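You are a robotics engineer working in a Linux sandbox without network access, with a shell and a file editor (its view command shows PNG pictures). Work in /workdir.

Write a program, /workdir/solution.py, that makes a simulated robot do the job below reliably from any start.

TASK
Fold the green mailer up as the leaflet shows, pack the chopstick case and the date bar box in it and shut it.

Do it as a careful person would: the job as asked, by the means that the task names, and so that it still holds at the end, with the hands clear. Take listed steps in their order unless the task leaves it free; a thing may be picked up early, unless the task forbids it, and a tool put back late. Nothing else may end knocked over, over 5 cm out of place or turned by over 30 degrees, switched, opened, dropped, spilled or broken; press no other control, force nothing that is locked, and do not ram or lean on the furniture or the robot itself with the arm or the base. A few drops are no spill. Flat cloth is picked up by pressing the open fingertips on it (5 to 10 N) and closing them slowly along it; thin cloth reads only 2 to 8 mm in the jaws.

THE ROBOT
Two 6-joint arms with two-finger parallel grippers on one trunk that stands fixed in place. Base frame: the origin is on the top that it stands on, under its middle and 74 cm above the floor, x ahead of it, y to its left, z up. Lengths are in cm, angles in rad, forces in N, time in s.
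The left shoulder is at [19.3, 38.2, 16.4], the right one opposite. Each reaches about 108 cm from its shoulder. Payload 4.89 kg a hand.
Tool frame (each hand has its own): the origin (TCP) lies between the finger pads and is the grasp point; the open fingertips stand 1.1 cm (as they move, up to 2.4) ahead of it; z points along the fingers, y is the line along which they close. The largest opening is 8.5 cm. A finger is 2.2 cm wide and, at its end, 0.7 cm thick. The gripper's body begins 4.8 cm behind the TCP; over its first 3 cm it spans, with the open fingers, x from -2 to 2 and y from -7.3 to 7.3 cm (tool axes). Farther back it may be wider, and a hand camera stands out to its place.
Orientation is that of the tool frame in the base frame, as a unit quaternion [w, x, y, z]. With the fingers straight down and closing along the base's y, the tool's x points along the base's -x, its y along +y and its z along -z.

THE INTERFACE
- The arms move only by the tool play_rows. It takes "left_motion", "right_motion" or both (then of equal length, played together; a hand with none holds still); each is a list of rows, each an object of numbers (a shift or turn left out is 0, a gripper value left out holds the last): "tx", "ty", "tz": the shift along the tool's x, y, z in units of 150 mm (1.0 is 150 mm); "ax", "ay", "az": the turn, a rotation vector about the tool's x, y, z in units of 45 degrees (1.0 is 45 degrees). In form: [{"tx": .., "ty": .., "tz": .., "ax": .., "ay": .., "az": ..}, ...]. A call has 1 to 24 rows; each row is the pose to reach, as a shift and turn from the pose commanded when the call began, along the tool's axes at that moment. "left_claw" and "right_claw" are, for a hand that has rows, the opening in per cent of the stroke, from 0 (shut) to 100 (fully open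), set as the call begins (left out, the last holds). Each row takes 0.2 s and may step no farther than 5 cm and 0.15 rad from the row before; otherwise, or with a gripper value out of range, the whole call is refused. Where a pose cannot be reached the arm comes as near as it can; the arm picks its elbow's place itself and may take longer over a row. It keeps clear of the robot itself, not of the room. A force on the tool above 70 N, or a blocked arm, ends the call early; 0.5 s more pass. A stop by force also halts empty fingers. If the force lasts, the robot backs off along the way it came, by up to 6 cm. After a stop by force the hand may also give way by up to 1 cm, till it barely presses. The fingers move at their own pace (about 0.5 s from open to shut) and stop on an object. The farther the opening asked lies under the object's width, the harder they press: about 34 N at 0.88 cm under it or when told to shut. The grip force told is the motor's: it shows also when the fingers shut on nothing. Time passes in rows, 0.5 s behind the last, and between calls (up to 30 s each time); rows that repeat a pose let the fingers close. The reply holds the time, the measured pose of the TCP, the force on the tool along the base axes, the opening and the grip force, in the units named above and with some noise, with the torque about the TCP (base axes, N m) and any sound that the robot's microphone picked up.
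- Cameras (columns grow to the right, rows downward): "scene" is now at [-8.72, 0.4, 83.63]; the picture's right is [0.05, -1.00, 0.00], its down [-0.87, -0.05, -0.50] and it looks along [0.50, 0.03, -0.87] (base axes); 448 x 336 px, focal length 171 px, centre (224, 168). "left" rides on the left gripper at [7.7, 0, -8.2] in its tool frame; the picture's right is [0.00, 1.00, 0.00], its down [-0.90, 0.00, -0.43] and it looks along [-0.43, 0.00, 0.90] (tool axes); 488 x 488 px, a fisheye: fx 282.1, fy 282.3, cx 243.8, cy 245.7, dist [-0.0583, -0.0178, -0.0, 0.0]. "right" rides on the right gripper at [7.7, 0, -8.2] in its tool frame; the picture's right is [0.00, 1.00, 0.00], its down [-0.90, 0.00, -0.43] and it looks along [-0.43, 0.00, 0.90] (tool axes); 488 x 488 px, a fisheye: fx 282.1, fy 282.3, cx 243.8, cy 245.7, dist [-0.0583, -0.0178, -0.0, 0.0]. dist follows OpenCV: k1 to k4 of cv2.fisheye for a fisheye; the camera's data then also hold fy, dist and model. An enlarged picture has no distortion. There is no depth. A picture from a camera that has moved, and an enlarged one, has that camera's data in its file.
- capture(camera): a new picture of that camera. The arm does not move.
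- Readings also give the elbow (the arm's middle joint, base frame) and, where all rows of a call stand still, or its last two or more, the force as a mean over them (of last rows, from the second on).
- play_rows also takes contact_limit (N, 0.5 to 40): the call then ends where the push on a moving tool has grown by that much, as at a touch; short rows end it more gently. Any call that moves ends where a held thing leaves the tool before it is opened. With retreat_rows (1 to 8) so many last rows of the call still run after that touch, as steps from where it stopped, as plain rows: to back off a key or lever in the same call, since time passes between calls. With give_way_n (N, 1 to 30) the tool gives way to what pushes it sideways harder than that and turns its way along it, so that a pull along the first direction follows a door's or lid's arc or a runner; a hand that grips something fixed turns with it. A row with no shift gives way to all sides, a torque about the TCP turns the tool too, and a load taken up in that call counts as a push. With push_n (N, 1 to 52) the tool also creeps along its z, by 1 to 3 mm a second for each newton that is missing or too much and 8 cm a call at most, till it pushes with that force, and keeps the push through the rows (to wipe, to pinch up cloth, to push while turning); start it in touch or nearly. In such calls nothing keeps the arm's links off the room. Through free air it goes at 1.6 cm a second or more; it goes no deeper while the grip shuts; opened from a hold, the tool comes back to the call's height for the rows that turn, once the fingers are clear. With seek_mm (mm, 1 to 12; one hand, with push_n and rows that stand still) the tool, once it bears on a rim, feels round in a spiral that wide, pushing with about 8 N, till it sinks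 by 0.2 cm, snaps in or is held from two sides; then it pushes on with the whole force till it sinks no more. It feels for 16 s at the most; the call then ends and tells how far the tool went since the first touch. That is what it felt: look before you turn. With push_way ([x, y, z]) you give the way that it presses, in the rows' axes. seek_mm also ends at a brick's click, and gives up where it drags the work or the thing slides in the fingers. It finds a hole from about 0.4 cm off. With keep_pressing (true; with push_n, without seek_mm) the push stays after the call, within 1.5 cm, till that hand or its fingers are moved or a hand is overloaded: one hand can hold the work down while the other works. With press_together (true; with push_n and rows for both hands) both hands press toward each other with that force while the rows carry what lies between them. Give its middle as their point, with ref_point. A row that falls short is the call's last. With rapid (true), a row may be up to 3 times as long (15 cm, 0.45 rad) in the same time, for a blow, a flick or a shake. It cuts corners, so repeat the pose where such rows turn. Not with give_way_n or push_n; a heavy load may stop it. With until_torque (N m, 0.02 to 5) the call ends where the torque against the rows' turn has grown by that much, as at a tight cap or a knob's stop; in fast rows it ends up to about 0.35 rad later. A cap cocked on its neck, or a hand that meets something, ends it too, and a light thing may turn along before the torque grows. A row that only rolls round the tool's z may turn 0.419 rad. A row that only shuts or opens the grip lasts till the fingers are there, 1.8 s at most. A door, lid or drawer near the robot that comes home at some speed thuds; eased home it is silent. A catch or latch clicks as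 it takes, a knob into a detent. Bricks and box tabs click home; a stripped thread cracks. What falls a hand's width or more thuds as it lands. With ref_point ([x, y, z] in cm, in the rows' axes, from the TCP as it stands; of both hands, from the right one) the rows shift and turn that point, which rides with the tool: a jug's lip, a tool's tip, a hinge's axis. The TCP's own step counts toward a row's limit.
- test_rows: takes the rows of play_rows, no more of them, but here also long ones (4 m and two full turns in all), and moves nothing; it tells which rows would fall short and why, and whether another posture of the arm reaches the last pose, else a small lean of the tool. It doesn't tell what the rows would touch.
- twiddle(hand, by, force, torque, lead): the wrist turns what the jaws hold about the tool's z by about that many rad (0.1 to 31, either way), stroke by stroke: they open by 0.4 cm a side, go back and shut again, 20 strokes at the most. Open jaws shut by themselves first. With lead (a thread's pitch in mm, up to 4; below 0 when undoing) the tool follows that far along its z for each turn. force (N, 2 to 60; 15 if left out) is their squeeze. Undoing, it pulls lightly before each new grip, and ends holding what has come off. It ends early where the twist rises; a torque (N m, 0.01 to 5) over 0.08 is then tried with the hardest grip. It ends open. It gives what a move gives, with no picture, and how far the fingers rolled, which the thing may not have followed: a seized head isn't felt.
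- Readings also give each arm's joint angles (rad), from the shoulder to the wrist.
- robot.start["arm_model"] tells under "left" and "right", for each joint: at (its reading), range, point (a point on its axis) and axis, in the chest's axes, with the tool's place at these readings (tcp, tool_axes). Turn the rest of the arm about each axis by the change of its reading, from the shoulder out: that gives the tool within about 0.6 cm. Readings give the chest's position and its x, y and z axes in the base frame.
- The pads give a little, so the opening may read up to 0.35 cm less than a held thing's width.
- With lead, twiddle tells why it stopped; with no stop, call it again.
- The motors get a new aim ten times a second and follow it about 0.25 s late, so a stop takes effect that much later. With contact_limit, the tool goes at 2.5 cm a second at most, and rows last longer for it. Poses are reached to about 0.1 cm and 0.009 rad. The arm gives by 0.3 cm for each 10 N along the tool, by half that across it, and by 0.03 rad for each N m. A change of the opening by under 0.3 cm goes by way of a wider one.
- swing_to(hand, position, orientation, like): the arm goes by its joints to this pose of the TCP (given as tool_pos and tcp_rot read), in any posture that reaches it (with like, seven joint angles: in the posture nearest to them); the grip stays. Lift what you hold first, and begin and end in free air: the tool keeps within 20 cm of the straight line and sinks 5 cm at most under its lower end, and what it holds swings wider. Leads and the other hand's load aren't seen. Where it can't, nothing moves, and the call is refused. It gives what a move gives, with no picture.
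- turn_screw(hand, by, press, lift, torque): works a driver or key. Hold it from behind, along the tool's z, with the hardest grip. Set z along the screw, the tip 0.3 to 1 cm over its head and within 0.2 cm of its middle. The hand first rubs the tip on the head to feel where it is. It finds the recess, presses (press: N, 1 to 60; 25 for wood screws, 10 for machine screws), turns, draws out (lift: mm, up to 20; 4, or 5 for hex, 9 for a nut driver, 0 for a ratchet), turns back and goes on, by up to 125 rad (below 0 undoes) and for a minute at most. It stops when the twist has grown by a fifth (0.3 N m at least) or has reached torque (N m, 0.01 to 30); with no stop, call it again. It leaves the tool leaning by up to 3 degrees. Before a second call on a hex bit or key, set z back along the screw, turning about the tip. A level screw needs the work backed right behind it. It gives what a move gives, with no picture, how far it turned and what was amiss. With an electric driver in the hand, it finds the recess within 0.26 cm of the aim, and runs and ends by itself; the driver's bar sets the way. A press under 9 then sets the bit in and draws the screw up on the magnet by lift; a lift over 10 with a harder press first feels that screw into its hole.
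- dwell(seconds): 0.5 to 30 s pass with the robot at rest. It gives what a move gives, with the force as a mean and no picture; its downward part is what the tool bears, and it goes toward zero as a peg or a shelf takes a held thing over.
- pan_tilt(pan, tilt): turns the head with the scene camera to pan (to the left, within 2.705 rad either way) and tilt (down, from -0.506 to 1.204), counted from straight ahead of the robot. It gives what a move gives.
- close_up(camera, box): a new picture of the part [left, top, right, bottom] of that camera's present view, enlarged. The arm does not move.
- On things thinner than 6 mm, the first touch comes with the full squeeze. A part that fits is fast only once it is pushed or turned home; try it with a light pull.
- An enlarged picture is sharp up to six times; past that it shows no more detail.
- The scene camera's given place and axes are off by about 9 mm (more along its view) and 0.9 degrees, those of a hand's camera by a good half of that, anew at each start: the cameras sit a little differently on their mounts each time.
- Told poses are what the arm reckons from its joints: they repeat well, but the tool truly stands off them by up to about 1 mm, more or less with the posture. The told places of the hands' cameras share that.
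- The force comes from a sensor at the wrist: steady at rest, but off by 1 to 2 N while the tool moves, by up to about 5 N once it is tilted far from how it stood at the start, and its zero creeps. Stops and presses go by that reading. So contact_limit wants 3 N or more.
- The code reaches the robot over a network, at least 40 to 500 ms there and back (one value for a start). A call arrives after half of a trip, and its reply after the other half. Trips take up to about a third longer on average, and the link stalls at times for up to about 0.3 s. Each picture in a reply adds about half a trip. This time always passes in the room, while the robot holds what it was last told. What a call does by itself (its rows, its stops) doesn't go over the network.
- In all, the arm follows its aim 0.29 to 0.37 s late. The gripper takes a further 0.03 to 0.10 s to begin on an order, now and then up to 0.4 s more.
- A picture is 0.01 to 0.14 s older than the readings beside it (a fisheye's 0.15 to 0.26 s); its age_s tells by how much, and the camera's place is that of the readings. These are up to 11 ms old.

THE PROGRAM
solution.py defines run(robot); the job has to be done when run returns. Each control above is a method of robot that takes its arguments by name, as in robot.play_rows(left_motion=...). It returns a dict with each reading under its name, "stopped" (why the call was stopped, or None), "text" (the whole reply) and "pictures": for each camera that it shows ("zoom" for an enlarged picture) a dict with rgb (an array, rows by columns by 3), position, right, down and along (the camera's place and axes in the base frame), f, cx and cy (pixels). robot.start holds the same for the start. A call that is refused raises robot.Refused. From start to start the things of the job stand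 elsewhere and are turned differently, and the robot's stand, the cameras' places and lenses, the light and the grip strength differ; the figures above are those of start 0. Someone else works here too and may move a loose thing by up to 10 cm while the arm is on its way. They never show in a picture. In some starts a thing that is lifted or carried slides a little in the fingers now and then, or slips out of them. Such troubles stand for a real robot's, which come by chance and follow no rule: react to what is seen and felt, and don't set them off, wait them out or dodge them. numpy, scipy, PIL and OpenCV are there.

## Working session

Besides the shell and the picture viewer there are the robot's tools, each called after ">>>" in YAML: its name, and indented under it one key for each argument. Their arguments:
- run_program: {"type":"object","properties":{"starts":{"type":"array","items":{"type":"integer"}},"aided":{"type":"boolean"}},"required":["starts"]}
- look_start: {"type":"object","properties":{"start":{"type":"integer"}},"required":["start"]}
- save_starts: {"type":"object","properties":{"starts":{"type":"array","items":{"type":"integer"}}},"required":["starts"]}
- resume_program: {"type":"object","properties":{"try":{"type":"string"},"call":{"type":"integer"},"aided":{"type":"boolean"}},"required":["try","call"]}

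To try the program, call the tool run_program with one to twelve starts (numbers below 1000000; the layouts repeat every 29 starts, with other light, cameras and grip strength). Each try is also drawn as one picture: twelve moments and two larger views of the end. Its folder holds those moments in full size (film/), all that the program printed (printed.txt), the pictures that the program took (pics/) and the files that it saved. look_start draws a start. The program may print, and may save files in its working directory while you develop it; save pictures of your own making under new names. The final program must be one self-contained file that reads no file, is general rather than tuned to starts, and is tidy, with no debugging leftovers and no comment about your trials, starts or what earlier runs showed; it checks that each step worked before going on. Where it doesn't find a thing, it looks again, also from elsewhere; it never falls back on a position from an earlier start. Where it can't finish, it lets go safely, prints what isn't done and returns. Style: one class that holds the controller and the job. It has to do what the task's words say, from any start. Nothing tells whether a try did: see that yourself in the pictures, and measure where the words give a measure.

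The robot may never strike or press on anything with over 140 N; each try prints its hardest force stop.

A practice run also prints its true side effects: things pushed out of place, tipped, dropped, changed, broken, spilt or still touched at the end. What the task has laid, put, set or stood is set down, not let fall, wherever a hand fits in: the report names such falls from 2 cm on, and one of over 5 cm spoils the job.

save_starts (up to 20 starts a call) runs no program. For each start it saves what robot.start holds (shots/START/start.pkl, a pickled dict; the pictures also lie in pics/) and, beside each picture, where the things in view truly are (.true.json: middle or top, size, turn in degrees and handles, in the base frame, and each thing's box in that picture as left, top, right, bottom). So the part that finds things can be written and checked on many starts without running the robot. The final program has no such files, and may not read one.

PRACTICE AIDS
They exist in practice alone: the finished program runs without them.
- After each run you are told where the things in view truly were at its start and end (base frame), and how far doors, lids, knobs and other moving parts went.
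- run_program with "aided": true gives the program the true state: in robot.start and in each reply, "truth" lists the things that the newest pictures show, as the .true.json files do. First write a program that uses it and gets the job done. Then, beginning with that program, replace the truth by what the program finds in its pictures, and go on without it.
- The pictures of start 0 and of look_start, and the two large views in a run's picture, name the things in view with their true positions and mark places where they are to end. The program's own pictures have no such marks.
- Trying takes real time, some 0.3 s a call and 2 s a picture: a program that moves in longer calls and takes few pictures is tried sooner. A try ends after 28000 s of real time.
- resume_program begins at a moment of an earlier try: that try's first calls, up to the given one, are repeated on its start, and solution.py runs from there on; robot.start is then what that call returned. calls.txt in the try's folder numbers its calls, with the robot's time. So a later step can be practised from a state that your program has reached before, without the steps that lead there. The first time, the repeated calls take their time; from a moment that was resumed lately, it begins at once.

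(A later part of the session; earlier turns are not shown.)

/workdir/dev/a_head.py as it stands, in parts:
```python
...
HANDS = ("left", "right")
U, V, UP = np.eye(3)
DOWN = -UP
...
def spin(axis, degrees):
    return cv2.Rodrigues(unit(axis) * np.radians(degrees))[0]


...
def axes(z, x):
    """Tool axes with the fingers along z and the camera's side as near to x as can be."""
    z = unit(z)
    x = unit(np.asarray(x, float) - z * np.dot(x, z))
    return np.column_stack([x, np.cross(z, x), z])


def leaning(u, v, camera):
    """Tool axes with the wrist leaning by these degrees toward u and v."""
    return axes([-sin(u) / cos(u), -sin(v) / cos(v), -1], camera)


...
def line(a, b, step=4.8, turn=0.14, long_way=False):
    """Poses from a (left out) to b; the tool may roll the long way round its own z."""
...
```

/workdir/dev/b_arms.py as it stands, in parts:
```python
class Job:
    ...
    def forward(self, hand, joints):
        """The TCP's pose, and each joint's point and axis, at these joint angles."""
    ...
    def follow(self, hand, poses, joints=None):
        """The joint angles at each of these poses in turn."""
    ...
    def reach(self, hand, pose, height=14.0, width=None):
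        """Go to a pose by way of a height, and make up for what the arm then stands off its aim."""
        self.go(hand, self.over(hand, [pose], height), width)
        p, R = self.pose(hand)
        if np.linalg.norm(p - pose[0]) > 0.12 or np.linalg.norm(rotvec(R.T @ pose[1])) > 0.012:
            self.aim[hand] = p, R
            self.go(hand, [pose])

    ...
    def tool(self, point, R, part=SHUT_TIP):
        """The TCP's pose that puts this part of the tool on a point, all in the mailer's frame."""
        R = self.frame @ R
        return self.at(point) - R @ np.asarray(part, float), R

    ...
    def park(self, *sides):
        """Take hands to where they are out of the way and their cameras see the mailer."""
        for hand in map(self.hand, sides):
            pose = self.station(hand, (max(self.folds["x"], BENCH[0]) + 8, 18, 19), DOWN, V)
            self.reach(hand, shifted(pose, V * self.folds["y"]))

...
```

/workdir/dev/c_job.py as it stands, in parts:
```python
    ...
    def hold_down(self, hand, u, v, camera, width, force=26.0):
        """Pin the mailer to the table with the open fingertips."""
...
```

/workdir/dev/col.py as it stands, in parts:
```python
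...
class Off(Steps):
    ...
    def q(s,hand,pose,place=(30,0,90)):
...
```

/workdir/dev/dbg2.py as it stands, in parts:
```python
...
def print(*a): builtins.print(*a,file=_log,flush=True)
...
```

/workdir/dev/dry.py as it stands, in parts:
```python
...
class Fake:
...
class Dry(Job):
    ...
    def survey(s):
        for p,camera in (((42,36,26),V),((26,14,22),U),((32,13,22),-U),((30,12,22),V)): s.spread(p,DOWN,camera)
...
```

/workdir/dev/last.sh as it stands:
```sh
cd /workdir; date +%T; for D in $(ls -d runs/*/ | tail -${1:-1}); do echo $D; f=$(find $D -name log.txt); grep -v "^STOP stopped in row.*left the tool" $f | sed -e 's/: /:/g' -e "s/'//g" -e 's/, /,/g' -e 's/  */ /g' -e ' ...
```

>>> run_program:
  starts: [0,2,9,11,17,18]
  aided: true

```text
start 0: the program ran to its end; ended at 270 s after 177 calls; force stops 0; side effects: parcel is still touched; picture: runs/038_start0/film.png
truly, at the start (base frame, cm): green mailer middle [25.3, 2.1, 0.2], turned 79.0 degrees; chopstick case middle [20.5, -36.6, 1.0], turned 145.0 degrees; green mailer inside top [24.9, 2.2, 0.3], turned 79.0 degrees; date bar box middle [19.1, 33.5, 1.0], turned 45.0 degrees; green mailer left front ear middle [32.4, -12.4, 0.2], turned to -0.0 degrees (shut 90.0, open 0.0); green mailer front wall middle [34.9, 0.3, 0.2], turned to 0.0 degrees (shut 90.0, open 0.0)
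truly, at the end (base frame, cm): green mailer middle [30.0, -0.1, 0.2], turned 90.0 degrees; chopstick case middle [28.9, -35.0, 1.0], turned 180.0 degrees; green mailer inside top [29.6, -0.1, 0.3], turned 90.0 degrees; date bar box middle [28.8, 35.1, 1.0], turned 0.0 degrees; green mailer left front ear middle [34.5, -10.1, 4.0], turned to 91.6 degrees (shut 90.0, open 0.0); green mailer left outer wall middle [30.0, -13.8, 0.2], turned to 0.2 degrees (shut 90.0, open 0.0); green mailer left back ear middle [23.8, -10.3, 4.5], turned to 86.3 degrees (shut 90.0, open 0.0); green mailer front wall middle [37.3, -0.1, 3.3], turned to 73.9 degrees (shut 90.0, open 0.0); green mailer back wall middle [21.5, -0.2, 2.8], turned to 50.6 degrees (shut 90.0, open 0.0); green mailer left wall top middle [30.0, -17.5, 0.2], turned to -0.0 degrees (shut 90.0, open 0.0); green mailer left inner wall middle [30.0, -21.2, 0.2], turned to -0.0 degrees (shut 90.0, open 0.0); green mailer right front ear middle [34.5, 9.7, 4.0], turned to 92.3 degrees (shut 90.0, open 0.0); green mailer left lid wing middle [15.3, -11.9, 10.2], turned to 0.1 degrees (shut 90.0, open 0.0); green mailer right back ear middle [23.8, 10.1, 4.5], turned to 85.7 degrees (shut 90.0, open 0.0); green mailer lid middle [15.4, -0.2, 10.1], turned to -0.4 degrees (shut 90.0, open 0.0); green mailer right outer wall middle [30.0, 13.6, 0.2], turned to 0.2 degrees (shut 90.0, open 0.0)
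truly, parts that move: green mailer left front ear turns from 90 (shut) to 0 (open) degrees: -0 at the start, -9.8 to 159.8 on the way, 91.6 at the end; green mailer front wall turns from 90 (shut) to 0 (open) degrees: 0 at the start, 0 to 139.7 on the way, 73.9 at the end; green mailer right inner wall turns from 90 (shut) to 0 (open) degrees: 0 at the start, 0 to 0 on the way, -0 at the end; green mailer right wall top turns from 90 (shut) to 0 (open) degrees: 0 at the start, 0 to 0 on the way, -0 at the end; green mailer right front ear turns from 90 (shut) to 0 (open) degrees: -0 at the start, -9.8 to 161.3 on the way, 92.3 at the end; green mailer right outer wall turns from 90 (shut) to 0 (open) degrees: 0 at the start, 0 to 1.9 on the way, 0.2 at the end; green mailer left inner wall turns from 90 (shut) to 0 (open) degrees: 0 at the start, 0 to 0 on the way, -0 at the end; green mailer left wall top turns from 90 (shut) to 0 (open) degrees: 0 at the start, 0 to 0 on the way, -0 at the end

start 2: the program ran to its end; ended at 28 s after 32 calls; force stops 0; side effects: none; picture: runs/038_start2/film.png
truly, at the start (base frame, cm): green mailer middle [24.6, -4.5, 0.2], turned 110.0 degrees; chopstick case middle [22.0, -38.6, 1.0], turned -6.0 degrees; green mailer inside top [24.2, -4.6, 0.3], turned 110.0 degrees; date bar box middle [8.9, 26.8, 1.0], turned 23.0 degrees
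truly, at the end (base frame, cm): green mailer middle [24.6, -4.5, 0.2], turned 110.0 degrees; chopstick case middle [22.0, -38.6, 1.0], turned -6.0 degrees; green mailer inside top [24.2, -4.6, 0.3], turned 110.0 degrees; date bar box middle [8.9, 26.8, 1.0], turned 23.0 degrees; green mailer left inner wall middle [31.6, -24.3, 0.2], turned to 0.0 degrees (shut 90.0, open 0.0); green mailer left wall top middle [30.4, -20.9, 0.2], turned to 0.0 degrees (shut 90.0, open 0.0); green mailer left outer wall middle [29.2, -17.4, 0.2], turned to 0.0 degrees (shut 90.0, open 0.0); green mailer left front ear middle [37.9, -13.4, 0.2], turned to -0.0 degrees (shut 90.0, open 0.0); green mailer left back ear middle [19.8, -19.9, 0.2], turned to 0.0 degrees (shut 90.0, open 0.0); green mailer left lid wing middle [10.2, -22.1, 0.2], turned to 0.0 degrees (shut 90.0, open 0.0); green mailer front wall middle [33.7, -1.3, 0.2], turned to 0.0 degrees (shut 90.0, open 0.0)
truly, parts that move: green mailer left inner wall turns from 90 (shut) to 0 (open) degrees: 0 at the start, 0 to 0 on the way, 0 at the end; green mailer left wall top turns from 90 (shut) to 0 (open) degrees: 0 at the start, 0 to 0 on the way, 0 at the end; green mailer left outer wall turns from 90 (shut) to 0 (open) degrees: 0 at the start, 0 to 0 on the way, 0 at the end; green mailer left front ear turns from 90 (shut) to 0 (open) degrees: -0 at the start, -0 to -0 on the way, -0 at the end; green mailer left back ear turns from 90 (shut) to 0 (open) degrees: 0 at the start, 0 to 0 on the way, 0 at the end; green mailer right front ear turns from 90 (shut) to 0 (open) degrees: -0 at the start, -0 to -0 on the way, -0 at the end; green mailer right inner wall turns from 90 (shut) to 0 (open) degrees: 0 at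 the start, 0 to 0 on the way, 0 at the end; green mailer right wall top turns from 90 (shut) to 0 (open) degrees: 0 at the start, 0 to 0 on the way, 0 at the end

start 9: the program ran to its end; ended at 419 s after 243 calls; force stops 0; side effects: parcel right roll is still touched; parcel left roll is still touched; parcel left inner is still touched; picture: runs/038_start9/film.png
truly, at the start (base frame, cm): green mailer middle [24.8, 11.2, 0.2], turned 94.0 degrees; chopstick case middle [8.2, -22.8, 1.0], turned -163.0 degrees; green mailer inside top [24.4, 11.2, 0.3], turned 94.0 degrees; date bar box middle [26.0, 46.2, 1.0], turned 144.0 degrees; green mailer front wall middle [34.5, 11.9, 0.2], turned to 0.0 degrees (shut 90.0, open 0.0); green mailer left front ear middle [35.4, -0.9, 0.2], turned to -0.0 degrees (shut 90.0, open 0.0); green mailer right front ear middle [33.5, 24.8, 0.2], turned to -0.0 degrees (shut 90.0, open 0.0); green mailer left outer wall middle [25.9, -2.5, 0.2], turned to 0.0 degrees (shut 90.0, open 0.0); green mailer left wall top middle [26.2, -6.1, 0.2], turned to 0.0 degrees (shut 90.0, open 0.0); green mailer left inner wall middle [26.4, -9.8, 0.2], turned to 0.0 degrees (shut 90.0, open 0.0); green mailer right outer wall middle [23.8, 24.9, 0.2], turned to 0.0 degrees (shut 90.0, open 0.0); green mailer right wall top middle [23.5, 28.5, 0.2], turned to 0.0 degrees (shut 90.0, open 0.0); green mailer back wall middle [15.1, 10.5, 0.2], turned to -0.0 degrees (shut 90.0, open 0.0); green mailer left back ear middle [16.2, -2.4, 0.2], turned to 0.0 degrees (shut 90.0, open 0.0); green mailer right inner wall middle [23.3, 32.1, 0.2], turned to 0.0 degrees (shut 90.0, open 0.0); orange lipstick middle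 [15.0, 127.0, 3.2], turned 90.0 degrees
truly, at the end (base frame, cm): green mailer middle [29.6, -0.1, 0.2], turned 92.0 degrees; chopstick case middle [29.0, -35.0, 1.0], turned 180.0 degrees; date bar box middle [26.0, 46.2, 1.0], turned 144.0 degrees; green mailer right outer wall middle [29.3, 10.2, 3.5], turned to 89.7 degrees (shut 90.0, open 0.0); green mailer left inner wall middle [29.9, -9.6, 3.9], turned to 119.6 degrees (shut 90.0, open 0.0); green mailer left outer wall middle [30.0, -10.4, 3.5], turned to 90.4 degrees (shut 90.0, open 0.0); green mailer left wall top middle [29.9, -10.1, 7.0], turned to 57.0 degrees (shut 90.0, open 0.0); green mailer right front ear middle [33.1, 10.0, 3.6], turned to 89.6 degrees (shut 90.0, open 0.0); green mailer left front ear middle [33.7, -10.0, 3.6], turned to 90.0 degrees (shut 90.0, open 0.0); green mailer left lid wing middle [23.1, -12.0, 13.2], turned to 0.1 degrees (shut 90.0, open 0.0); green mailer right lid wing middle [22.4, 11.4, 13.2], turned to 1.1 degrees (shut 90.0, open 0.0); green mailer back wall middle [23.1, -0.3, 3.5], turned to 88.0 degrees (shut 90.0, open 0.0); green mailer front wall middle [36.3, 0.1, 3.5], turned to 85.3 degrees (shut 90.0, open 0.0); green mailer lid middle [22.7, -0.3, 13.1], turned to -0.4 degrees (shut 90.0, open 0.0); green mailer tuck flap middle [22.3, -0.3, 22.3], turned to -0.0 degrees (shut 90.0, open 0.0)
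truly, parts that move: green mailer front wall turns from 90 (shut) to 0 (open) degrees: 0 at the start, 0 to 140.4 on the way, 85.3 at the end; green mailer left front ear turns from 90 (shut) to 0 (open) degrees: -0 at the start, -11.3 to 160.9 on the way, 90 at the end; green mailer right front ear turns from 90 (shut) to 0 (open) degrees: -0 at the start, -11.3 to 160.5 on the way, 89.6 at the end; green mailer left outer wall turns from 90 (shut) to 0 (open) degrees: 0 at the start, -0.1 to 90.5 on the way, 90.4 at the end; green mailer left wall top turns from 90 (shut) to 0 (open) degrees: 0 at the start, 0 to 69.4 on the way, 57 at the end; green mailer left inner wall turns from 90 (shut) to 0 (open) degrees: 0 at the start, 0 to 154.2 on the way, 119.6 at the end; green mailer right outer wall turns from 90 (shut) to 0 (open) degrees: 0 at the start, -0.1 to 90.5 on the way, 89.7 at the end; green mailer right wall top turns from 90 (shut) to 0 (open) degrees: 0 at the start, -0.1 to 84.8 on the way, 84.8 at the end

start 11: the program ran to its end; ended at 52 s after 39 calls; force stops 0; side effects: none; picture: runs/038_start11/film.png
truly, at the start (base frame, cm): green mailer middle [26.2, -7.1, 0.2], turned 113.0 degrees; chopstick case middle [23.6, -37.5, 1.0], turned 165.0 degrees; green mailer inside top [25.9, -7.3, 0.3], turned 113.0 degrees; date bar box middle [19.5, 36.1, 1.0], turned -131.0 degrees; green mailer right front ear middle [29.9, 8.5, 0.2], turned to -0.0 degrees (shut 90.0, open 0.0); green mailer front wall middle [35.2, -3.2, 0.2], turned to 0.0 degrees (shut 90.0, open 0.0); green mailer left front ear middle [40.2, -15.1, 0.2], turned to -0.0 degrees (shut 90.0, open 0.0)
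truly, at the end (base frame, cm): green mailer middle [26.2, -7.1, 0.2], turned 113.0 degrees; chopstick case middle [23.6, -37.5, 1.0], turned 165.0 degrees; green mailer inside top [25.9, -7.3, 0.3], turned 113.0 degrees; date bar box middle [19.5, 36.1, 1.0], turned -131.0 degrees; green mailer right front ear middle [29.9, 8.5, 0.2], turned to -0.0 degrees (shut 90.0, open 0.0); green mailer left outer wall middle [31.7, -19.7, 0.2], turned to 0.0 degrees (shut 90.0, open 0.0); green mailer front wall middle [35.2, -3.2, 0.2], turned to 0.0 degrees (shut 90.0, open 0.0); green mailer left front ear middle [40.2, -15.1, 0.2], turned to -0.0 degrees (shut 90.0, open 0.0); green mailer right wall top middle [19.3, 8.8, 0.2], turned to 0.0 degrees (shut 90.0, open 0.0); green mailer right outer wall middle [20.8, 5.5, 0.2], turned to 0.0 degrees (shut 90.0, open 0.0); green mailer left wall top middle [33.2, -23.1, 0.2], turned to 0.0 degrees (shut 90.0, open 0.0); green mailer right inner wall middle [17.9, 12.2, 0.2], turned to 0.0 degrees (shut 90.0, open 0.0); green mailer back wall middle [17.3, -11.0, 0.2], turned to -0.0 degrees (shut 90.0, open 0.0); green mailer left back ear middle [22.5, -22.8, 0.2], turned to 0.0 degrees (shut 90.0, open 0.0); green mailer left inner wall middle [34.6, -26.4, 0.2], turned to 0.0 degrees (shut 90.0, open 0.0); green mailer right back ear middle [12.3, 0.9, 0.2], turned to 0.0 degrees (shut 90.0, open 0.0)
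truly, parts that move: green mailer right front ear turns from 90 (shut) to 0 (open) degrees: -0 at the start, -0 to -0 on the way, -0 at the end; green mailer front wall turns from 90 (shut) to 0 (open) degrees: 0 at the start, 0 to 0 on the way, 0 at the end; green mailer left front ear turns from 90 (shut) to 0 (open) degrees: -0 at the start, -0 to -0 on the way, -0 at the end; green mailer left inner wall turns from 90 (shut) to 0 (open) degrees: 0 at the start, 0 to 0 on the way, 0 at the end; green mailer left wall top turns from 90 (shut) to 0 (open) degrees: 0 at the start, 0 to 0 on the way, 0 at the end; green mailer left outer wall turns from 90 (shut) to 0 (open) degrees: 0 at the start, 0 to 0 on the way, 0 at the end; green mailer left back ear turns from 90 (shut) to 0 (open) degrees: 0 at the start, 0 to 0 on the way, 0 at the end; green mailer left lid wing turns from 90 (shut) to 0 (open) degrees: 0 at the start, 0 to 0 on the way, 0 at the end

start 17: the program ran to its end; ended at 152 s after 143 calls; force stops 0; side effects: none; picture: runs/038_start17/film.png
truly, at the start (base frame, cm): green mailer middle [28.4, -8.7, 0.2], turned 64.0 degrees; chopstick case middle [18.8, -42.3, 1.0], turned 93.0 degrees; green mailer inside top [28.0, -8.5, 0.3], turned 64.0 degrees; date bar box middle [3.2, 21.0, 1.0], turned -24.0 degrees; green mailer right front ear middle [42.6, -1.3, 0.2], turned to -0.0 degrees (shut 90.0, open 0.0); green mailer right inner wall middle [37.5, 10.2, 0.2], turned to 0.0 degrees (shut 90.0, open 0.0); green mailer right wall top middle [36.0, 7.0, 0.2], turned to 0.0 degrees (shut 90.0, open 0.0); green mailer right outer wall middle [34.3, 3.7, 0.2], turned to 0.0 degrees (shut 90.0, open 0.0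); green mailer front wall middle [37.1, -12.9, 0.2], turned to 0.0 degrees (shut 90.0, open 0.0); green mailer right back ear middle [25.3, 7.1, 0.2], turned to 0.0 degrees (shut 90.0, open 0.0)
truly, at the end (base frame, cm): green mailer middle [28.4, -8.7, 0.2], turned 64.0 degrees; chopstick case middle [18.8, -42.3, 1.0], turned 93.0 degrees; green mailer inside top [28.0, -8.5, 0.3], turned 64.0 degrees; date bar box middle [29.0, 35.0, 1.0], turned 0.0 degrees; green mailer right inner wall middle [37.5, 10.2, 0.2], turned to 0.0 degrees (shut 90.0, open 0.0); green mailer right wall top middle [36.0, 7.0, 0.2], turned to 0.0 degrees (shut 90.0, open 0.0); green mailer left front ear middle [31.4, -24.5, 0.2], turned to -0.0 degrees (shut 90.0, open 0.0); green mailer right outer wall middle [34.3, 3.7, 0.2], turned to 0.0 degrees (shut 90.0, open 0.0); green mailer right back ear middle [25.3, 7.1, 0.2], turned to 0.0 degrees (shut 90.0, open 0.0); green mailer left inner wall middle [19.2, -27.6, 0.2], turned to 0.0 degrees (shut 90.0, open 0.0); green mailer left wall top middle [20.8, -24.3, 0.2], turned to 0.0 degrees (shut 90.0, open 0.0); green mailer right front ear middle [42.6, -1.3, 0.2], turned to -0.0 degrees (shut 90.0, open 0.0); green mailer left outer wall middle [22.4, -21.0, 0.2], turned to 0.0 degrees (shut 90.0, open 0.0); green mailer right lid wing middle [16.0, 10.4, 0.2], turned to 0.0 degrees (shut 90.0, open 0.0); green mailer front wall middle [37.1, -12.9, 0.2], turned to 0.0 degrees (shut 90.0, open 0.0); green mailer back wall middle [19.6, -4.4, 0.2], turned to -0.0 degrees (shut 90.0, open 0.0)
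truly, parts that move: green mailer right front ear turns from 90 (shut) to 0 (open) degrees: -0 at the start, -0 to -0 on the way, -0 at the end; green mailer right inner wall turns from 90 (shut) to 0 (open) degrees: 0 at the start, 0 to 0 on the way, 0 at the end; green mailer right wall top turns from 90 (shut) to 0 (open) degrees: 0 at the start, 0 to 0 on the way, 0 at the end; green mailer right outer wall turns from 90 (shut) to 0 (open) degrees: 0 at the start, 0 to 0 on the way, 0 at the end; green mailer front wall turns from 90 (shut) to 0 (open) degrees: 0 at the start, 0 to 0 on the way, 0 at the end; green mailer right back ear turns from 90 (shut) to 0 (open) degrees: 0 at the start, 0 to 0 on the way, 0 at the end; green mailer left front ear turns from 90 (shut) to 0 (open) degrees: -0 at the start, -0 to -0 on the way, -0 at the end; green mailer left wall top turns from 90 (shut) to 0 (open) degrees: 0 at the start, 0 to 0 on the way, 0 at the end

start 18: the program ran to its end; ended at 77 s after 56 calls; force stops 0; side effects: parcel is still touched; picture: runs/038_start18/film.png
truly, at the start (base frame, cm): green mailer middle [28.6, -6.3, 0.2], turned 125.0 degrees; chopstick case middle [33.9, -60.1, 1.0], turned 35.0 degrees; green mailer inside top [28.2, -6.5, 0.3], turned 125.0 degrees; date bar box middle [14.2, 24.2, 1.0], turned 177.0 degrees; green mailer left front ear middle [43.8, -11.4, 0.2], turned to -0.0 degrees (shut 90.0, open 0.0); green mailer front wall middle [36.6, -0.7, 0.2], turned to 0.0 degrees (shut 90.0, open 0.0); green mailer right front ear middle [29.1, 9.8, 0.2], turned to -0.0 degrees (shut 90.0, open 0.0); green mailer left outer wall middle [36.4, -17.5, 0.2], turned to 0.0 degrees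 (shut 90.0, open 0.0); green mailer left wall top middle [38.5, -20.6, 0.2], turned to 0.0 degrees (shut 90.0, open 0.0)
truly, at the end (base frame, cm): green mailer middle [28.6, -6.3, 0.2], turned 125.0 degrees; chopstick case middle [33.9, -60.1, 1.0], turned 35.0 degrees; green mailer inside top [28.2, -6.5, 0.3], turned 125.0 degrees; date bar box middle [29.0, 35.0, 1.0], turned 179.0 degrees; green mailer back wall middle [20.6, -11.9, 0.2], turned to 0.0 degrees (shut 90.0, open 0.0); green mailer right outer wall middle [20.8, 5.0, 0.2], turned to 0.0 degrees (shut 90.0, open 0.0); green mailer right back ear middle [13.3, -1.2, 0.2], turned to 0.0 degrees (shut 90.0, open 0.0); green mailer front wall middle [36.6, -0.7, 0.2], turned to 0.0 degrees (shut 90.0, open 0.0); green mailer right wall top middle [18.7, 8.0, 0.2], turned to -0.0 degrees (shut 90.0, open 0.0); green mailer right front ear middle [29.1, 9.8, 0.2], turned to 0.0 degrees (shut 90.0, open 0.0); green mailer left outer wall middle [36.4, -17.5, 0.2], turned to 0.0 degrees (shut 90.0, open 0.0); green mailer lid middle [12.7, -17.3, 0.2], turned to -0.0 degrees (shut 90.0, open 0.0); green mailer right inner wall middle [16.6, 11.0, 0.2], turned to -0.0 degrees (shut 90.0, open 0.0); green mailer left back ear middle [28.0, -22.3, 0.2], turned to 0.0 degrees (shut 90.0, open 0.0); green mailer right lid wing middle [5.9, -7.8, 0.2], turned to 0.0 degrees (shut 90.0, open 0.0); green mailer left front ear middle [43.8, -11.4, 0.2], turned to -0.0 degrees (shut 90.0, open 0.0)
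truly, parts that move: green mailer left front ear turns from 90 (shut) to 0 (open) degrees: -0 at the start, -0 to -0 on the way, -0 at the end; green mailer front wall turns from 90 (shut) to 0 (open) degrees: 0 at the start, 0 to 0 on the way, 0 at the end; green mailer right front ear turns from 90 (shut) to 0 (open) degrees: -0 at the start, -0 to -0 on the way, 0 at the end; green mailer left outer wall turns from 90 (shut) to 0 (open) degrees: 0 at the start, 0 to 0 on the way, 0 at the end; green mailer left wall top turns from 90 (shut) to 0 (open) degrees: 0 at the start, 0 to 0 on the way, 0 at the end; green mailer left inner wall turns from 90 (shut) to 0 (open) degrees: 0 at the start, 0 to 0 on the way, -0 at the end; green mailer left back ear turns from 90 (shut) to 0 (open) degrees: 0 at the start, 0 to 0 on the way, 0 at the end; green mailer left lid wing turns from 90 (shut) to 0 (open) degrees: 0 at the start, 0 to 0 on the way, 0 at the end
```

```bash
cd /workdir; bash dev/last.sh 6 190
```

```text
18:18:28
runs/038_start0/
LOOK1 t=18 25.4 2.1 79.1 err [0.05 -0.06]0.1 ag 0.84 [(229,43),(205,10),(333,0)] 
ITEM2 t=23 yellow find 0.76 1.00 19.1 33.6 44 err 0.01 0.10 -0.6 [(0,1),(36,0),(0,0)]
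 12 left hand would fall short:row 9,10,11,12 (row 9:the arm would meet the robots body; short by 0.4 cm and 0.0 rad; no clear posture reaches the l
 12 left hand would fall short:row 10,11,12 (row 10:the arm would meet the robots body; short by 3.3 cm and 0.0 rad; no clear posture reaches the las
 12 left hand would fall short:row 11,12 (row 11:the arm would meet the robots body; short by 3.3 cm and 0.0 rad; no clear posture reaches the last po
 13 left hand would fall short:row 11,12,13 (row 11:the arm would meet the robots body; short by 0.6 cm and 0.0 rad; no clear posture reaches the las
 plan the date bar box left (50,1,10,array([0.71,0.7 ,0.]))
ITEM3 t=28 yellow hover 1.00 19.3 33.7 45 err 0.17 0.17 -0.2 [(49,0)]
gripped l [31.3 11. 1.9] F [2. 0. 2.] w 4.72
 to [32.4 34.76 3.16]
set l [33.3 0.9 1.9] F [1. 0. 2.] w 4.72
ITEM4 t=43 yellow find 0.64 0.52 28.7 35.1 0 err -0.12 0.04 0.2 [(13,12),(49,0),(0,0)]
ITEM5 t=46 yellow find 0.69 0.48 28.9 35.1 0 err 0.09 0.03 0.3 [(11,12),(41,0),(0,0)]
ITEM6 t=50 yellow find 1.12 0.88 28.7 35.0 0 err -0.13 -0.06 0.0 [(21,3),(37,0),(0,0)]
 plan the date bar box left (25,0,0,array([1.,0.,0.]))
ITEM7 t=52 red find 1.10 1.00 20.5 -36.6 144 err -0.01 0.04 -0.6 [(13,0),(0,0),(42,0)]
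 11 right hand would fall short:row 9,10,11 (row 9:the arm would meet the robots body; short by 3.3 cm and 0.0 rad; no clear posture reaches the last
 11 right hand would fall short:row 10,11 (row 10:the arm would meet the robots body; short by 2.4 cm and 0.0 rad; no clear posture reaches the last p
 plan the chopstick case right (40,0.5,10,array([0.81,-0.58,-0.]))
ITEM8 t=56 red hover 1.00 20.7 -36.6 145 err 0.16 -0.03 -0.3 [(42,0)]
gripped r [-39.7 -4.3 1.6] F [-2. -0. 1.] w 3.53
 to [32.23 -34.69 3.3]
set r [-35.4 -12.3 1.7] F [-1. -1. -0.] w 3.53
ITEM9 t=72 red find 0.90 1.00 29.0 -35.1 -0 err 0.10 -0.07 -0.2 [(37,0),(0,0),(63,0)]
 plan the chopstick case right (25,0,0,array([1.,-0., 0.]))
LOOK10 t=80 25.3 2.2 79.2 err [0.08 -0.02]0.2 ag 0.68 LOST [(382,0),(147,70),(154,0)] 
SAVE a t=82.2
LOOK11 t=87 25.4 2.2 79.0 err [0.07 -0.08]0.0 ag 1.00 [(283,0),(141,0)] 
pried off -0.16 twist 0 r [2.5 -11. 5.8] F [-3. -10. 9.] w 0.0
 t=113 err [0.2 0.]0.0 tilt 1 
base up r [-4.1 3.2 16.5] F [-4. -4. 3.] w 0.29
 t=124 err [0.2 -4.7]0.0 tilt 75 front:17 back:75 
base 0 r [-4.1 -6.4 4.1] F [-0. -0. 3.] w 0.29
 t=141 err [0.2 -0.1]0.0 back:30 
V r [-4.1 -2.7 13.] F [0. -1. -1.] w 0.32
 l [12.7 7.3 15.9] F [0. 1. -1.] w 0.0
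 t=147 err [0.2 -2.3]1.0 tilt 37 front:53 back:125 lid:7 w+:4 
over r [-6.1 -3.2 4.] F [-1. -7. 4.] w 0.0
 t=180 err [0.2 0.]0.0 front:139 fe+:-8 fe-:-8 
LOOK12 t=200 30.0 -0.1 89.9 err [0.09 0.03]-0.1 ag 0.87 [(201,5),(174,25),(110,4)] front:86/ back:64/ 
ear r [-6. 4.6 1.8] F [-1. -0. 0.] w 0.0
 t=213 err [0.09 0.03]-0.1 be-:158 
ear r [-6. -4.4 1.7] F [-1. 1. -0.] w 0.0
 t=226 err [0.09 0.03]-0.1 front:75 fe-:160 
LOOK13 t=234 30.1 -0.2 89.6 err [-0. -0.1]-0.4 ag 0.95 [(174,3),(122,6)] front:80/75 back:61/62 fe-:101/92 be-:92/86 
ear l [6. 4.7 1.7] F [1. -1. 1.] w 0.0
 t=248 err [-0. -0.1]-0.4 front:75 back:39 be+:151 fe-:92 be-:86 
ear l [6. -4.5 1.8] F [2. 1. -1.] w 0.0
 t=261 err [-0. -0.1]-0.4 front:74 back:51 fe+:161 fe-:92 be-:86 
LOOK14 t=269 27.1 -0.1 81.9 err [-0.42 2.84]-8.1 ag 0.33 LOST [(74,113),(60,122)] front:84/74 back:55/51 fe+:87/92 be+:88/86 fe-:101/92 be-:92/86 
FAILED RuntimeError(the mailer is not as it should be) [main:1191,erect:1079,tuck_ears:902,look:548,must:255]
 l [19.3 -8.2 16.6] F [0. -0. -1.] w 0.0
 r [-6.1 -3.9 0.2] F [-1. 2. 19.] w 7.31
 t=269 err [-0.42 2.84]-8.1 front:74 back:51 fe+:92 fe-:92 be-:86 
177 270.4 s capture
runs/038_start11/
LOOK1 t=18 26.2 -7.2 113.8 err [-0.09 0.09]0.8 ag 0.73 [(187,68),(237,36),(306,5)] 
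LOOK2 t=34 26.2 -7.2 113.8 err [-0.11 0.1]0.8 ag 0.71 [(191,78),(238,43),(309,5)] 
LOOK3 t=50 26.2 -7.2 113.8 err [-0.09 0.09]0.8 ag 0.71 [(189,77),(234,39),(311,5)] 
FAILED RuntimeError(the flat mailer was not found) [main:1188,survey:571]
 l [16.1 -11.3 19.5] F [0. -0. -1.] w 0.0
 r [-5.9 -1.6 19.6] F [0. -0. -0.] w 0.0
 t=50 err [-0.09 0.09]0.8 
39 52.2 s capture
runs/038_start17/
LOOK1 t=19 28.4 -8.8 64.0 err [-0.06 0.01]0.0 ag 0.83 [(188,38),(239,35),(323,0)] 
ITEM2 t=24 yellow find 1.42 0.81 3.0 21.0 156 err -0.22 -0.01 -0.4 [(46,0),(25,6),(17,0)]
 plan the date bar box left (25,0,0,array([0.91,-0.41,-0.]))
ITEM3 t=31 yellow hover 0.94 3.2 20.9 156 err -0.03 -0.11 0.2 [(32,2)]
gripped l [15.7 35.6 0.8] F [0. 0. 3.] w 4.6
 to [29.91 35. 2.71]
set l [39.6 18.6 0.8] F [1. 0. 1.] w 4.6
ITEM4 t=50 yellow find 0.89 0.96 28.9 35.0 0 err -0.09 -0.03 0.0 [(22,1),(49,0),(0,0)]
 plan the date bar box left (25,0,0,array([1.,0.,0.]))
ITEM5 t=53 red find 0.56 1.00 18.6 -42.4 93 err -0.19 -0.06 -0.2 [(0,0),(0,0),(42,0)]
ITEM6 t=56 red find 0.96 1.00 18.6 -42.6 93 err -0.19 -0.26 -0.0 [(13,0),(0,0),(42,0)]
 18 right hand would fall short:row 15,16,17,18 (row 15:the arm would meet the robots body; short by 3.6 cm and 0.0 rad; no clear posture reaches th
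 18 right hand would fall short:row 15,16,17,18 (row 15:the arm would meet the robots body; short by 3.0 cm and 0.0 rad; no clear posture reaches th
 18 right hand would fall short:row 15,16,17,18 (row 15:the arm would meet the robots body; short by 2.3 cm and 0.0 rad; no clear posture reaches th
 18 right hand would fall short:row 15,16,17,18 (row 15:the arm would meet the robots body; short by 2.1 cm and 0.0 rad; no clear posture reaches th
 19 right hand would fall short:row 18,19 (row 18:the arm would meet the robots body; short by 2.7 cm and 0.0 rad; no clear posture reaches the last p
 19 right hand would fall short:row 18,19 (row 18:the arm would meet the robots body; short by 3.4 cm and 0.0 rad; no clear posture reaches the last p
 plan the chopstick case right (50,1,10,array([-0.05, 1. , 0.]))
ITEM7 t=64 red hover 1.00 18.7 -42.2 93 err -0.06 0.08 0.1 [(46,0)]
 !! right hand out of reach,approached as far as the arm can row 1 (row 1:the arm would meet the robots body; short by 2.7 cm and 0.0 rad)
ITEM8 t=73 red find 0.59 1.00 18.6 -42.4 93 err -0.18 -0.06 -0.2 [(0,0),(0,0),(42,0)]
ITEM9 t=77 red find 0.82 1.00 18.7 -42.6 93 err -0.13 -0.25 -0.0 [(13,0),(0,0),(42,0)]
 18 right hand would fall short:row 15,16,17,18 (row 15:the arm would meet the robots body; short by 3.6 cm and 0.0 rad; no clear posture reaches th
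 18 right hand would fall short:row 15,16,17,18 (row 15:the arm would meet the robots body; short by 3.0 cm and 0.0 rad; no clear posture reaches th
 18 right hand would fall short:row 15,16,17,18 (row 15:the arm would meet the robots body; short by 2.3 cm and 0.0 rad; no clear posture reaches th
 18 right hand would fall short:row 15,16,17,18 (row 15:the arm would meet the robots body; short by 2.3 cm and 0.0 rad; no clear posture reaches th
 19 right hand would fall short:row 18,19 (row 18:the arm would meet the robots body; short by 2.8 cm and 0.0 rad; no clear posture reaches the last p
 19 right hand would fall short:row 18,19 (row 18:the arm would meet the robots body; short by 3.5 cm and 0.0 rad; no clear posture reaches the last p
 plan the chopstick case right (50,1,10,array([-0.05, 1. , 0.]))
ITEM10 t=84 red hover 1.00 18.8 -42.2 93 err -0.02 0.10 0.1 [(46,0)]
 !! right hand out of reach,approached as far as the arm can row 1 (row 1:the arm would meet the robots body; short by 2.8 cm and 0.0 rad)
ITEM11 t=93 red find 0.59 1.00 18.6 -42.3 93 err -0.23 -0.03 -0.2 [(0,0),(0,0),(42,0)]
ITEM12 t=97 red find 0.85 1.00 18.7 -42.6 93 err -0.14 -0.26 0.0 [(13,0),(0,0),(42,0)]
 18 right hand would fall short:row 15,16,17,18 (row 15:the arm would meet the robots body; short by 3.6 cm and 0.0 rad; no clear posture reaches th
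 18 right hand would fall short:row 15,16,17,18 (row 15:the arm would meet the robots body; short by 2.9 cm and 0.0 rad; no clear posture reaches th
 18 right hand would fall short:row 15,16,17,18 (row 15:the arm would meet the robots body; short by 2.3 cm and 0.0 rad; no clear posture reaches th
 18 right hand would fall short:row 15,16,17,18 (row 15:the arm would meet the robots body; short by 2.3 cm and 0.0 rad; no clear posture reaches th
 19 right hand would fall short:row 18,19 (row 18:the arm would meet the robots body; short by 2.7 cm and 0.0 rad; no clear posture reaches the last p
 19 right hand would fall short:row 18,19 (row 18:the arm would meet the robots body; short by 3.5 cm and 0.0 rad; no clear posture reaches the last p
 plan the chopstick case right (50,1,10,array([-0.05, 1. , 0.]))
ITEM13 t=104 red hover 1.00 18.8 -42.2 93 err -0.03 0.10 0.1 [(46,0)]
 !! right hand out of reach,approached as far as the arm can row 1 (row 1:the arm would meet the robots body; short by 2.7 cm and 0.0 rad)
ITEM14 t=113 red find 0.60 1.00 18.6 -42.4 93 err -0.21 -0.07 -0.2 [(0,0),(0,0),(42,0)]
ITEM15 t=117 red find 0.84 1.00 18.6 -42.5 93 err -0.15 -0.21 -0.0 [(13,0),(0,0),(42,0)]
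 18 right hand would fall short:row 15,16,17,18 (row 15:the arm would meet the robots body; short by 3.7 cm and 0.0 rad; no clear posture reaches th
 18 right hand would fall short:row 15,16,17,18 (row 15:the arm would meet the robots body; short by 3.0 cm and 0.0 rad; no clear posture reaches th
 18 right hand would fall short:row 15,16,17,18 (row 15:the arm would meet the robots body; short by 2.3 cm and 0.0 rad; no clear posture reaches th
 18 right hand would fall short:row 15,16,17,18 (row 15:the arm would meet the robots body; short by 2.3 cm and 0.0 rad; no clear posture reaches th
 19 right hand would fall short:row 18,19 (row 18:the arm would meet the robots body; short by 2.8 cm and 0.0 rad; no clear posture reaches the last p
 19 right hand would fall short:row 18,19 (row 18:the arm would meet the robots body; short by 3.5 cm and 0.0 rad; no clear posture reaches the last p
 plan the chopstick case right (50,1,10,array([-0.05, 1. , 0.]))
ITEM16 t=124 red hover 1.00 18.8 -42.2 93 err -0.02 0.10 0.1 [(47,0)]
 !! right hand out of reach,approached as far as the arm can row 1 (row 1:the arm would meet the robots body; short by 2.8 cm and 0.0 rad)
ITEM17 t=133 red find 0.59 1.00 18.6 -42.4 93 err -0.21 -0.06 -0.2 [(0,0),(0,0),(42,0)]
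ITEM18 t=137 red find 0.83 1.00 18.7 -42.6 93 err -0.13 -0.26 -0.0 [(12,0),(0,0),(42,0)]
 18 right hand would fall short:row 15,16,17,18 (row 15:the arm would meet the robots body; short by 3.6 cm and 0.0 rad; no clear posture reaches th
 18 right hand would fall short:row 15,16,17,18 (row 15:the arm would meet the robots body; short by 2.9 cm and 0.0 rad; no clear posture reaches th
 18 right hand would fall short:row 15,16,17,18 (row 15:the arm would meet the robots body; short by 2.1 cm and 0.0 rad; no clear posture reaches th
 18 right hand would fall short:row 15,16,17,18 (row 15:the arm would meet the robots body; short by 2.1 cm and 0.0 rad; no clear posture reaches th
 19 right hand would fall short:row 18,19 (row 18:the arm would meet the robots body; short by 2.7 cm and 0.0 rad; no clear posture reaches the last p
 19 right hand would fall short:row 18,19 (row 18:the arm would meet the robots body; short by 3.4 cm and 0.0 rad; no clear posture reaches the last p
 plan the chopstick case right (50,1,10,array([-0.05, 1. , 0.]))
ITEM19 t=144 red hover 1.00 18.7 -42.2 93 err -0.10 0.10 0.1 [(47,0)]
 !! right hand out of reach,approached as far as the arm can row 1 (row 1:the arm would meet the robots body; short by 2.7 cm and 0.0 rad)
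FAILED RuntimeError(the chopstick case could not be taken) [main:1189,ready:688]
 l [31.4 5.9 21.9] F [-0. 1. 2.] w 0.0
 r [-21.6 -22.4 22.4] F [-1. 0. 0.] w 5.84
 t=152 err [-0.06 0.01]0.0 
143 152.1 s capture
runs/038_start18/
LOOK1 t=20 28.5 -6.3 125.1 err [0.03 0.1]0.1 ag 0.79 [(206,56),(248,24),(351,0)] 
ITEM2 t=26 yellow find 1.48 1.00 14.0 24.1 -3 err -0.16 -0.12 0.2 [(27,0),(36,0),(0,0)]
 13 left hand would fall short:row 12,13 (row 12:the arm would meet the robots body; short by 2.6 cm and 0.0 rad; no clear posture reaches the last po
 plan the date bar box left (40,0,0,array([1. ,-0.05, 0.]))
ITEM3 t=32 yellow hover 1.00 14.2 24.3 -3 err -0.03 0.10 0.0 [(36,0)]
gripped l [33.3 -5.9 1.] F [1. -2. -1.] w 4.61
 to [30.38 35. 2.65]
set l [33.6 -24.2 1.1] F [1. -2. -2.] w 4.61
ITEM4 t=51 yellow find 1.60 0.97 28.8 35.1 -0 err -0.24 0.14 0.6 [(30,1),(49,0),(0,0)]
 plan the date bar box left (25,0,0,array([1. ,-0.01, 0.]))
ITEM5 t=54 red find 1.20 1.00 34.0 -60.2 36 err 0.15 -0.14 0.5 [(15,0),(0,0),(42,0)]
 plan the chopstick case right (25,0,0,array([0.81,0.58,0.]))
LOOK6 t=63 28.5 -6.3 125.0 err [0.04 0.15]0.0 ag 0.76 [(382,2),(181,46),(178,56)] 
SAVE a t=65.5
LOOK7 t=72 28.5 -6.3 125.0 err [0.06 0.13]-0.0 ag 0.77 [(292,2),(177,52)] 
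 !! right hand out of reach,approached as far as the arm can row 16 (row 16:the arm would meet the other arm; short by 0.3 cm and 0.0 rad)
 !! the right forearm leant on something,up to 54 N 
 !! hardest press of base,trunk or arm so far 54 N
FAILED RuntimeError(a move of the right hand was cut short) [main:1191,erect:1072,fetch:801,pry:747,reach:378,go:368,must:255]
 l [3.4 2.2 0.2] F [-13. -1. 34.] w 6.26
 r [2.5 -15.3 8.6] F [0. 0. -0.] w 0.0
 t=77 err [0.06 0.13]-0.0 
56 77.1 s capture
runs/038_start2/
LOOK1 t=17 24.5 -4.6 109.7 err [-0.01 0.15]-0.3 ag 1.00 [(174,0),(225,0),(324,0)] 
ITEM2 t=22 yellow find 1.09 1.00 8.7 26.7 24 err -0.25 -0.06 0.6 [(17,0),(48,0),(0,0)]
 14 left hand would fall short:row 11,12,13,14 (row 11:the arm would meet the robots body; short by 3.6 cm and 0.0 rad; no clear posture reaches the
 14 left hand would fall short:row 11,12,13,14 (row 11:the arm would meet the robots body; short by 0.4 cm and 0.0 rad; no clear posture reaches the
 14 left hand would fall short:row 11,12,13,14 (row 11:the arm would meet the robots body; short by 1.9 cm and 0.0 rad; no clear posture reaches the
 13 left hand would fall short:row 11,12,13 (row 11:the arm would meet the robots body; short by 3.9 cm and 0.0 rad; no clear posture reaches the las
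 21 right hand would fall short:row 14,15,16,17,18,19,20,21 (row 14:the arm would meet the other arm; short by 4.5 cm and 0.035 rad; no clear pos
 21 right hand would fall short:row 14,15,16,17,18,19,20,21 (row 14:the arm would meet the other arm; short by 4.4 cm and 0.017 rad; no clear pos
 21 right hand would fall short:row 14,15,16,17,18,19,20,21 (row 14:the arm would meet the other arm; short by 3.2 cm and 0.017 rad; no clear pos
 21 right hand would fall short:row 14,15,16,17,18,19,20,21 (row 14:the arm would meet the other arm; short by 2.2 cm and 0.017 rad; no clear pos
 21 right hand would fall short:row 14,15,16,17,18,19,20,21 (row 14:the arm would meet the other arm; short by 4.1 cm and 0.017 rad; no clear pos
 23 left hand would fall short:row 21,22,23 (row 21:the arm would meet the robots body; short by 4.7 cm and 0.0 rad; no clear posture reaches the las
 24 left hand would fall short:row 22,23,24 (row 22:the arm would meet the robots body; short by 2.9 cm and 0.0 rad; no clear posture reaches the las
 24 left hand would fall short:row 22 (row 22:the arm would meet the robots body; short by 2.6 cm and 0.0 rad; no clear posture reaches the last pose f
FAILED RuntimeError(the date bar box is out of reach) [main:1189,ready:684,plan:621]
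 l [38.4 -43. 41.5] F [-0. 0. 0.] w 0.0
 r [-36.3 -2.2 21.9] F [-1. -0. -0.] w 0.0
 t=27 err [-0.01 0.15]-0.3 
32 28.2 s capture
runs/038_start9/
LOOK1 t=18 24.8 11.3 94.2 err [0.08 -0.01]0.2 ag 0.99 [(248,0),(166,1),(333,0)] 
ITEM2 t=24 yellow find 0.75 1.00 25.9 46.3 144 err -0.12 0.11 -0.2 [(8,4),(36,0),(0,0)]
 plan the date bar box left (25,0,0,array([0.81,-0.59,-0.]))
ITEM3 t=26 red find 1.18 1.00 7.9 -22.6 16 err -0.28 0.24 -1.3 [(45,0),(0,0),(37,0)]
 15 right hand would fall short:row 13,14,15 (row 13:the arm would meet the robots body; short by 0.6 cm and 0.0 rad; no clear posture reaches the la
 plan the chopstick case right (40,0,0,array([0.96,0.27,0.]))
ITEM4 t=32 red hover 1.00 8.3 -22.8 17 err 0.06 0.01 0.2 [(41,0)]
gripped r [-32.7 19. 1.1] F [-1. 0. 3.] w 3.4
 to [30.48 -35. 2.77]
set r [-46.5 -0.8 1.6] F [-1. 0. -1.] w 3.4
ITEM5 t=50 red find 0.70 1.00 28.9 -35.0 -0 err -0.08 -0.05 -0.1 [(29,0),(0,0),(63,0)]
 plan the chopstick case right (25,0,0,array([1.,-0., 0.]))
LOOK6 t=58 24.8 11.3 94.2 err [0.07 0.]0.2 ag 1.00 [(359,0),(161,0),(158,0)] 
SAVE a t=60.0
LOOK7 t=66 24.8 11.3 94.1 err [0.05 -0.03]0.1 ag 0.98 [(285,0),(143,3)] 
pried off -0.18 twist 0 r [2.4 -11.1 5.8] F [-3. -10. 9.] w 0.0
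 t=94 err [0.2 0.]0.0 tilt 1 
base up r [-4.1 3.2 16.4] F [-6. -4. 1.] w 0.29
 t=105 err [0.2 -4.7]0.0 tilt 75 front:16 back:75 
base 0 r [-4.1 -6.4 4.1] F [-0. 1. 5.] w 0.29
 t=123 err [0.2 0.]0.0 back:30 
V r [-4.1 -2.7 13.] F [-1. -1. -1.] w 0.32
 l [12.7 7.3 15.9] F [-2. -2. -0.] w 0.0
 t=129 err [0.1 -2.2]1.0 tilt 38 front:52 back:125 lid:7 w+:4 
over r [-5.9 -3.2 4.] F [-2. -7. 5.] w 0.0
 t=165 err [0.2 0.1]0.0 front:140 fe+:-9 fe-:-9 
LOOK8 t=184 30.0 -0.1 89.5 err [0.08 0.12]-0.5 ag 0.97 [(204,3),(157,1),(136,4)] front:86/ back:64/ 
ear r [-5.9 4.6 1.8] F [-0. -1. 0.] w 0.0
 t=197 err [0.08 0.12]-0.5 front:82 be-:159 
ear r [-6. -4.5 1.7] F [-1. 1. 0.] w 0.0
 t=210 err [0.08 0.12]-0.5 front:75 fe-:161 
LOOK9 t=218 30.1 -0.2 89.4 err [-0.01 0.05]-0.6 ag 0.96 [(158,5),(122,5)] front:80/75 back:64/65 fe-:102/92 be-:91/87 
ear l [6. 4.6 1.8] F [0. -1. -1.] w 0.0
 t=236 err [-0.01 0.05]-0.6 front:75 back:39 be+:150 fe-:92 be-:87 
ear l [6. -4.5 1.8] F [-1. -1. -2.] w 0.0
 t=250 err [-0.01 0.05]-0.6 front:74 back:50 fe+:160 fe-:92 be-:87 
LOOK10 t=258 30.1 -0.0 89.6 err [0.15 0.04]-0.4 ag 0.99 [(217,2),(116,0)] front:79/74 back:49/50 fe+:100/92 be+:98/86 fe-:102/92 be-:93/87 
pried off -0.05 twist 0 l [22.1 -0. 5.6] F [6. 0. 8.] w 0.0
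pried off 0.09 twist 0 l [15. 0. 6.1] F [1. -1. 0.] w 0.0
outer l [11.7 -1. 6.3] F [1. -2. -0.] w 0.0
 t=287 err [0.2 0.04]-0.4 front:74 fe+:92 be+:108 o+:88 t+:10 i+:78 fe-:92 be-:86 
LOOK11 t=304 29.9 -0.1 90.4 err [0. 0.04]-0.6 ag 0.98 [(252,0),(72,1),(164,4)] front:85/81 back:51/ fe+:104/92 be+:98/86 o+:47/46 i+:87/83 fe-:102/92 be-:97/86 
ear up r [-10. 2.4 0.5] F [-5. -0. 23.] w 0.29
 t=315 err [-0.2 -0.26]-1.6 back:88 fe+:92 i+:83 fe-:92 be-:88 
down l [8.3 2.7 3.6] F [0. 1. 1.] w 4.88
 t=328 err [-0.2 -0.16]-1.6 fe+:90 be+:90 o+:89 t+:15 i+:119 fe-:92 be-:88 
shut l [10.1 2.6 3.5] F [2. -2. 0.] w 0.95
 t=334 err [-0.1 -0.16]-1.6 fe+:90 be+:90 o+:90 t+:56 i+:123 fe-:92 be-:89 
pushed l [10.1 2.6 2.7] F [6. -0. 10.] w 1.12
pushed l [10.1 2.5 2.5] F [6. 3. 22.] w 1.04
pushed l [10.1 2.5 2.4] F [6. 6. 32.] w 1.04
pushed l [10. 2.4 2.2] F [6. 6. 43.] w 1.08
w l [9.9 2.3 2.2] F [4. 4. 38.] w 1.4
w l [10.1 2.3 2.2] F [8. 4. 39.] w 1.01
 !! heard click,click
w l [10. 2.4 2.1] F [5. 3. 34.] w 1.44
eased click,click l [10. 2.4 2.2] F [4. -0. 20.] w 1.44
 t=348 err [-0.2 -0.16]-1.6 fe+:90 be+:90 o+:90 t+:84 i+:96 fe-:92 be-:89 
LOOK12 t=355 29.6 0.1 92.1 err [0.1 0.12]0.1 ag 0.99 [(170,1),(198,2)] fe+:104/90 be+:98/90 fe-:106/92 be-:97/89 
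pried off 0.08 twist 0 r [-22.1 -0.1 5.6] F [-7. 1. 8.] w 0.0
pried off 0.02 twist 0 r [-15.1 0. 6.2] F [-3. -1. 0.] w 0.0
outer r [-11.7 -0.9 6.4] F [-2. -1. -1.] w 0.0
 t=385 err [-0.1 0.02]0.1 fe+:90 fe-:92 o-:88 t-:12 i-:89 
down r [-8.3 2.7 3.6] F [0. -1. 0.] w 4.97
 t=401 err [-0.1 0.02]0.1 fe+:90 be+:90 fe-:89 o-:87 i-:120 
shut r [-10. 2.7 3.5] F [4. -1. -3.] w 0.92
 t=406 err [0. 0.02]0.1 fe+:90 be+:90 fe-:90 o-:90 t-:56 i-:123 
pushed r [-10.1 2.7 2.8] F [-3. 0. 7.] w 1.08
pushed r [-10.1 2.6 2.5] F [-5. 4. 20.] w 1.01
pushed r [-10.1 2.5 2.4] F [-6. 5. 31.] w 1.01
pushed r [-10.1 2.4 2.3] F [-5. 9. 43.] w 1.04
 !! right hand out of reach,approached as far as the arm can row 1 (row 1:the arm cant take that pose from this posture; short by 0.0 cm and 0.07 rad)
FAILED RuntimeError(a move of the right hand was cut short) [main:1191,erect:1090,roll_side:970,grip:374,go:368,must:255]
 l [9.9 1.9 2.3] F [0. -0. 19.] w 1.44
 r [-10.1 2.4 2.4] F [-1. 1. 1.] w 1.44
 t=419 err [0.1 0.02]0.1 fe+:90 be+:90 fe-:90 o-:90 t-:57 i-:120 
243 418.9 s capture
```

```bash
cd /workdir; cat > tmp/s3.py <<'E'
exec(open('dev/dry.py').read())
r=Fake(9); b=Dry(r,9); b.survey(); print(b.model['right']['range'])
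for yaw in (88,90,92):
  b.folds.update(x=29.6,y=.1,yaw=yaw)
  b.park(-1)
  for fw in (16,42):
    R=spin(U,fw)@leaning(0,0,-V); pose=b.tool((-10,2.7,1),R); print(yaw,fw,np.degrees(b.follow('right',line(b.aim['right'],pose))[-1]))
r=Fake(18); b=Dry(r,18); b.survey(); b.park(1,-1); b.hold_down("left", 3.5, 2.2, U, 6)
pose=b.tool((2.5,-15.3,8.6),axes(DOWN,-V)@spin(UP,10)); b.reach('right',pose)
for h in HANDS: print(h,b.forward(h,r.q[h])[2][1:].round().tolist(),b.forward(h,r.q[h])[0])
E
python3 tmp/s3.py; ls runs/038_start0/pics | tail -12; grep -n "capture" runs/038_start0/calls.txt | tail -8
```

```text
[[-2.96706, 2.96706], [-1.65806, 1.95477], [0.0, 0.0], [0.03491, 2.86234], [-1.15192, 4.76475], [-2.96706, 2.96706], [-3.05433, 3.05433]]
88 16 [  30.5    6.7    0.   132.6  125.7   81.5 -148.5]
88 42 [  23.8   19.4    0.   119.2   99.6   73.  -160.2]
90 16 [  30.4    7.     0.   132.   125.2   82.  -150.6]
90 42 [  24.2   20.1    0.   118.1   98.8   74.1 -161.5]
92 16 [  30.4    7.4    0.   131.5  124.7   82.5 -152.6]
92 42 [  24.6   20.7    0.   117.    98.    75.1 -162.8]
left [[-5.0, 34.0, 16.0], [-5.0, 34.0, 16.0], [14.0, 30.0, 56.0], [29.0, 11.0, 25.0], [19.0, 3.0, 25.0], [25.0, -5.0, 15.0]] [24.8 -4.7  1.1]
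right [[-3.0, -32.0, 16.0], [-3.0, -32.0, 16.0], [16.0, -33.0, 57.0], [40.0, -12.0, 35.0], [32.0, -2.0, 35.0], [40.0, 5.0, 25.0]] [39.7  4.5 11. ]
180_right.json
180_right.png
189_scene.json
189_scene.png
195_scene.json
195_scene.png
199_zoom.json
199_zoom.png
200_left.json
200_left.png
201_scene.json
201_scene.png
139:139 200.8 s capture
146:146 213.3 s capture
152:152 226.2 s capture
157:157 233.8 s capture
165:165 248.4 s capture
171:171 261.2 s capture
176:176 268.9 s capture
177:177 270.4 s capture
```

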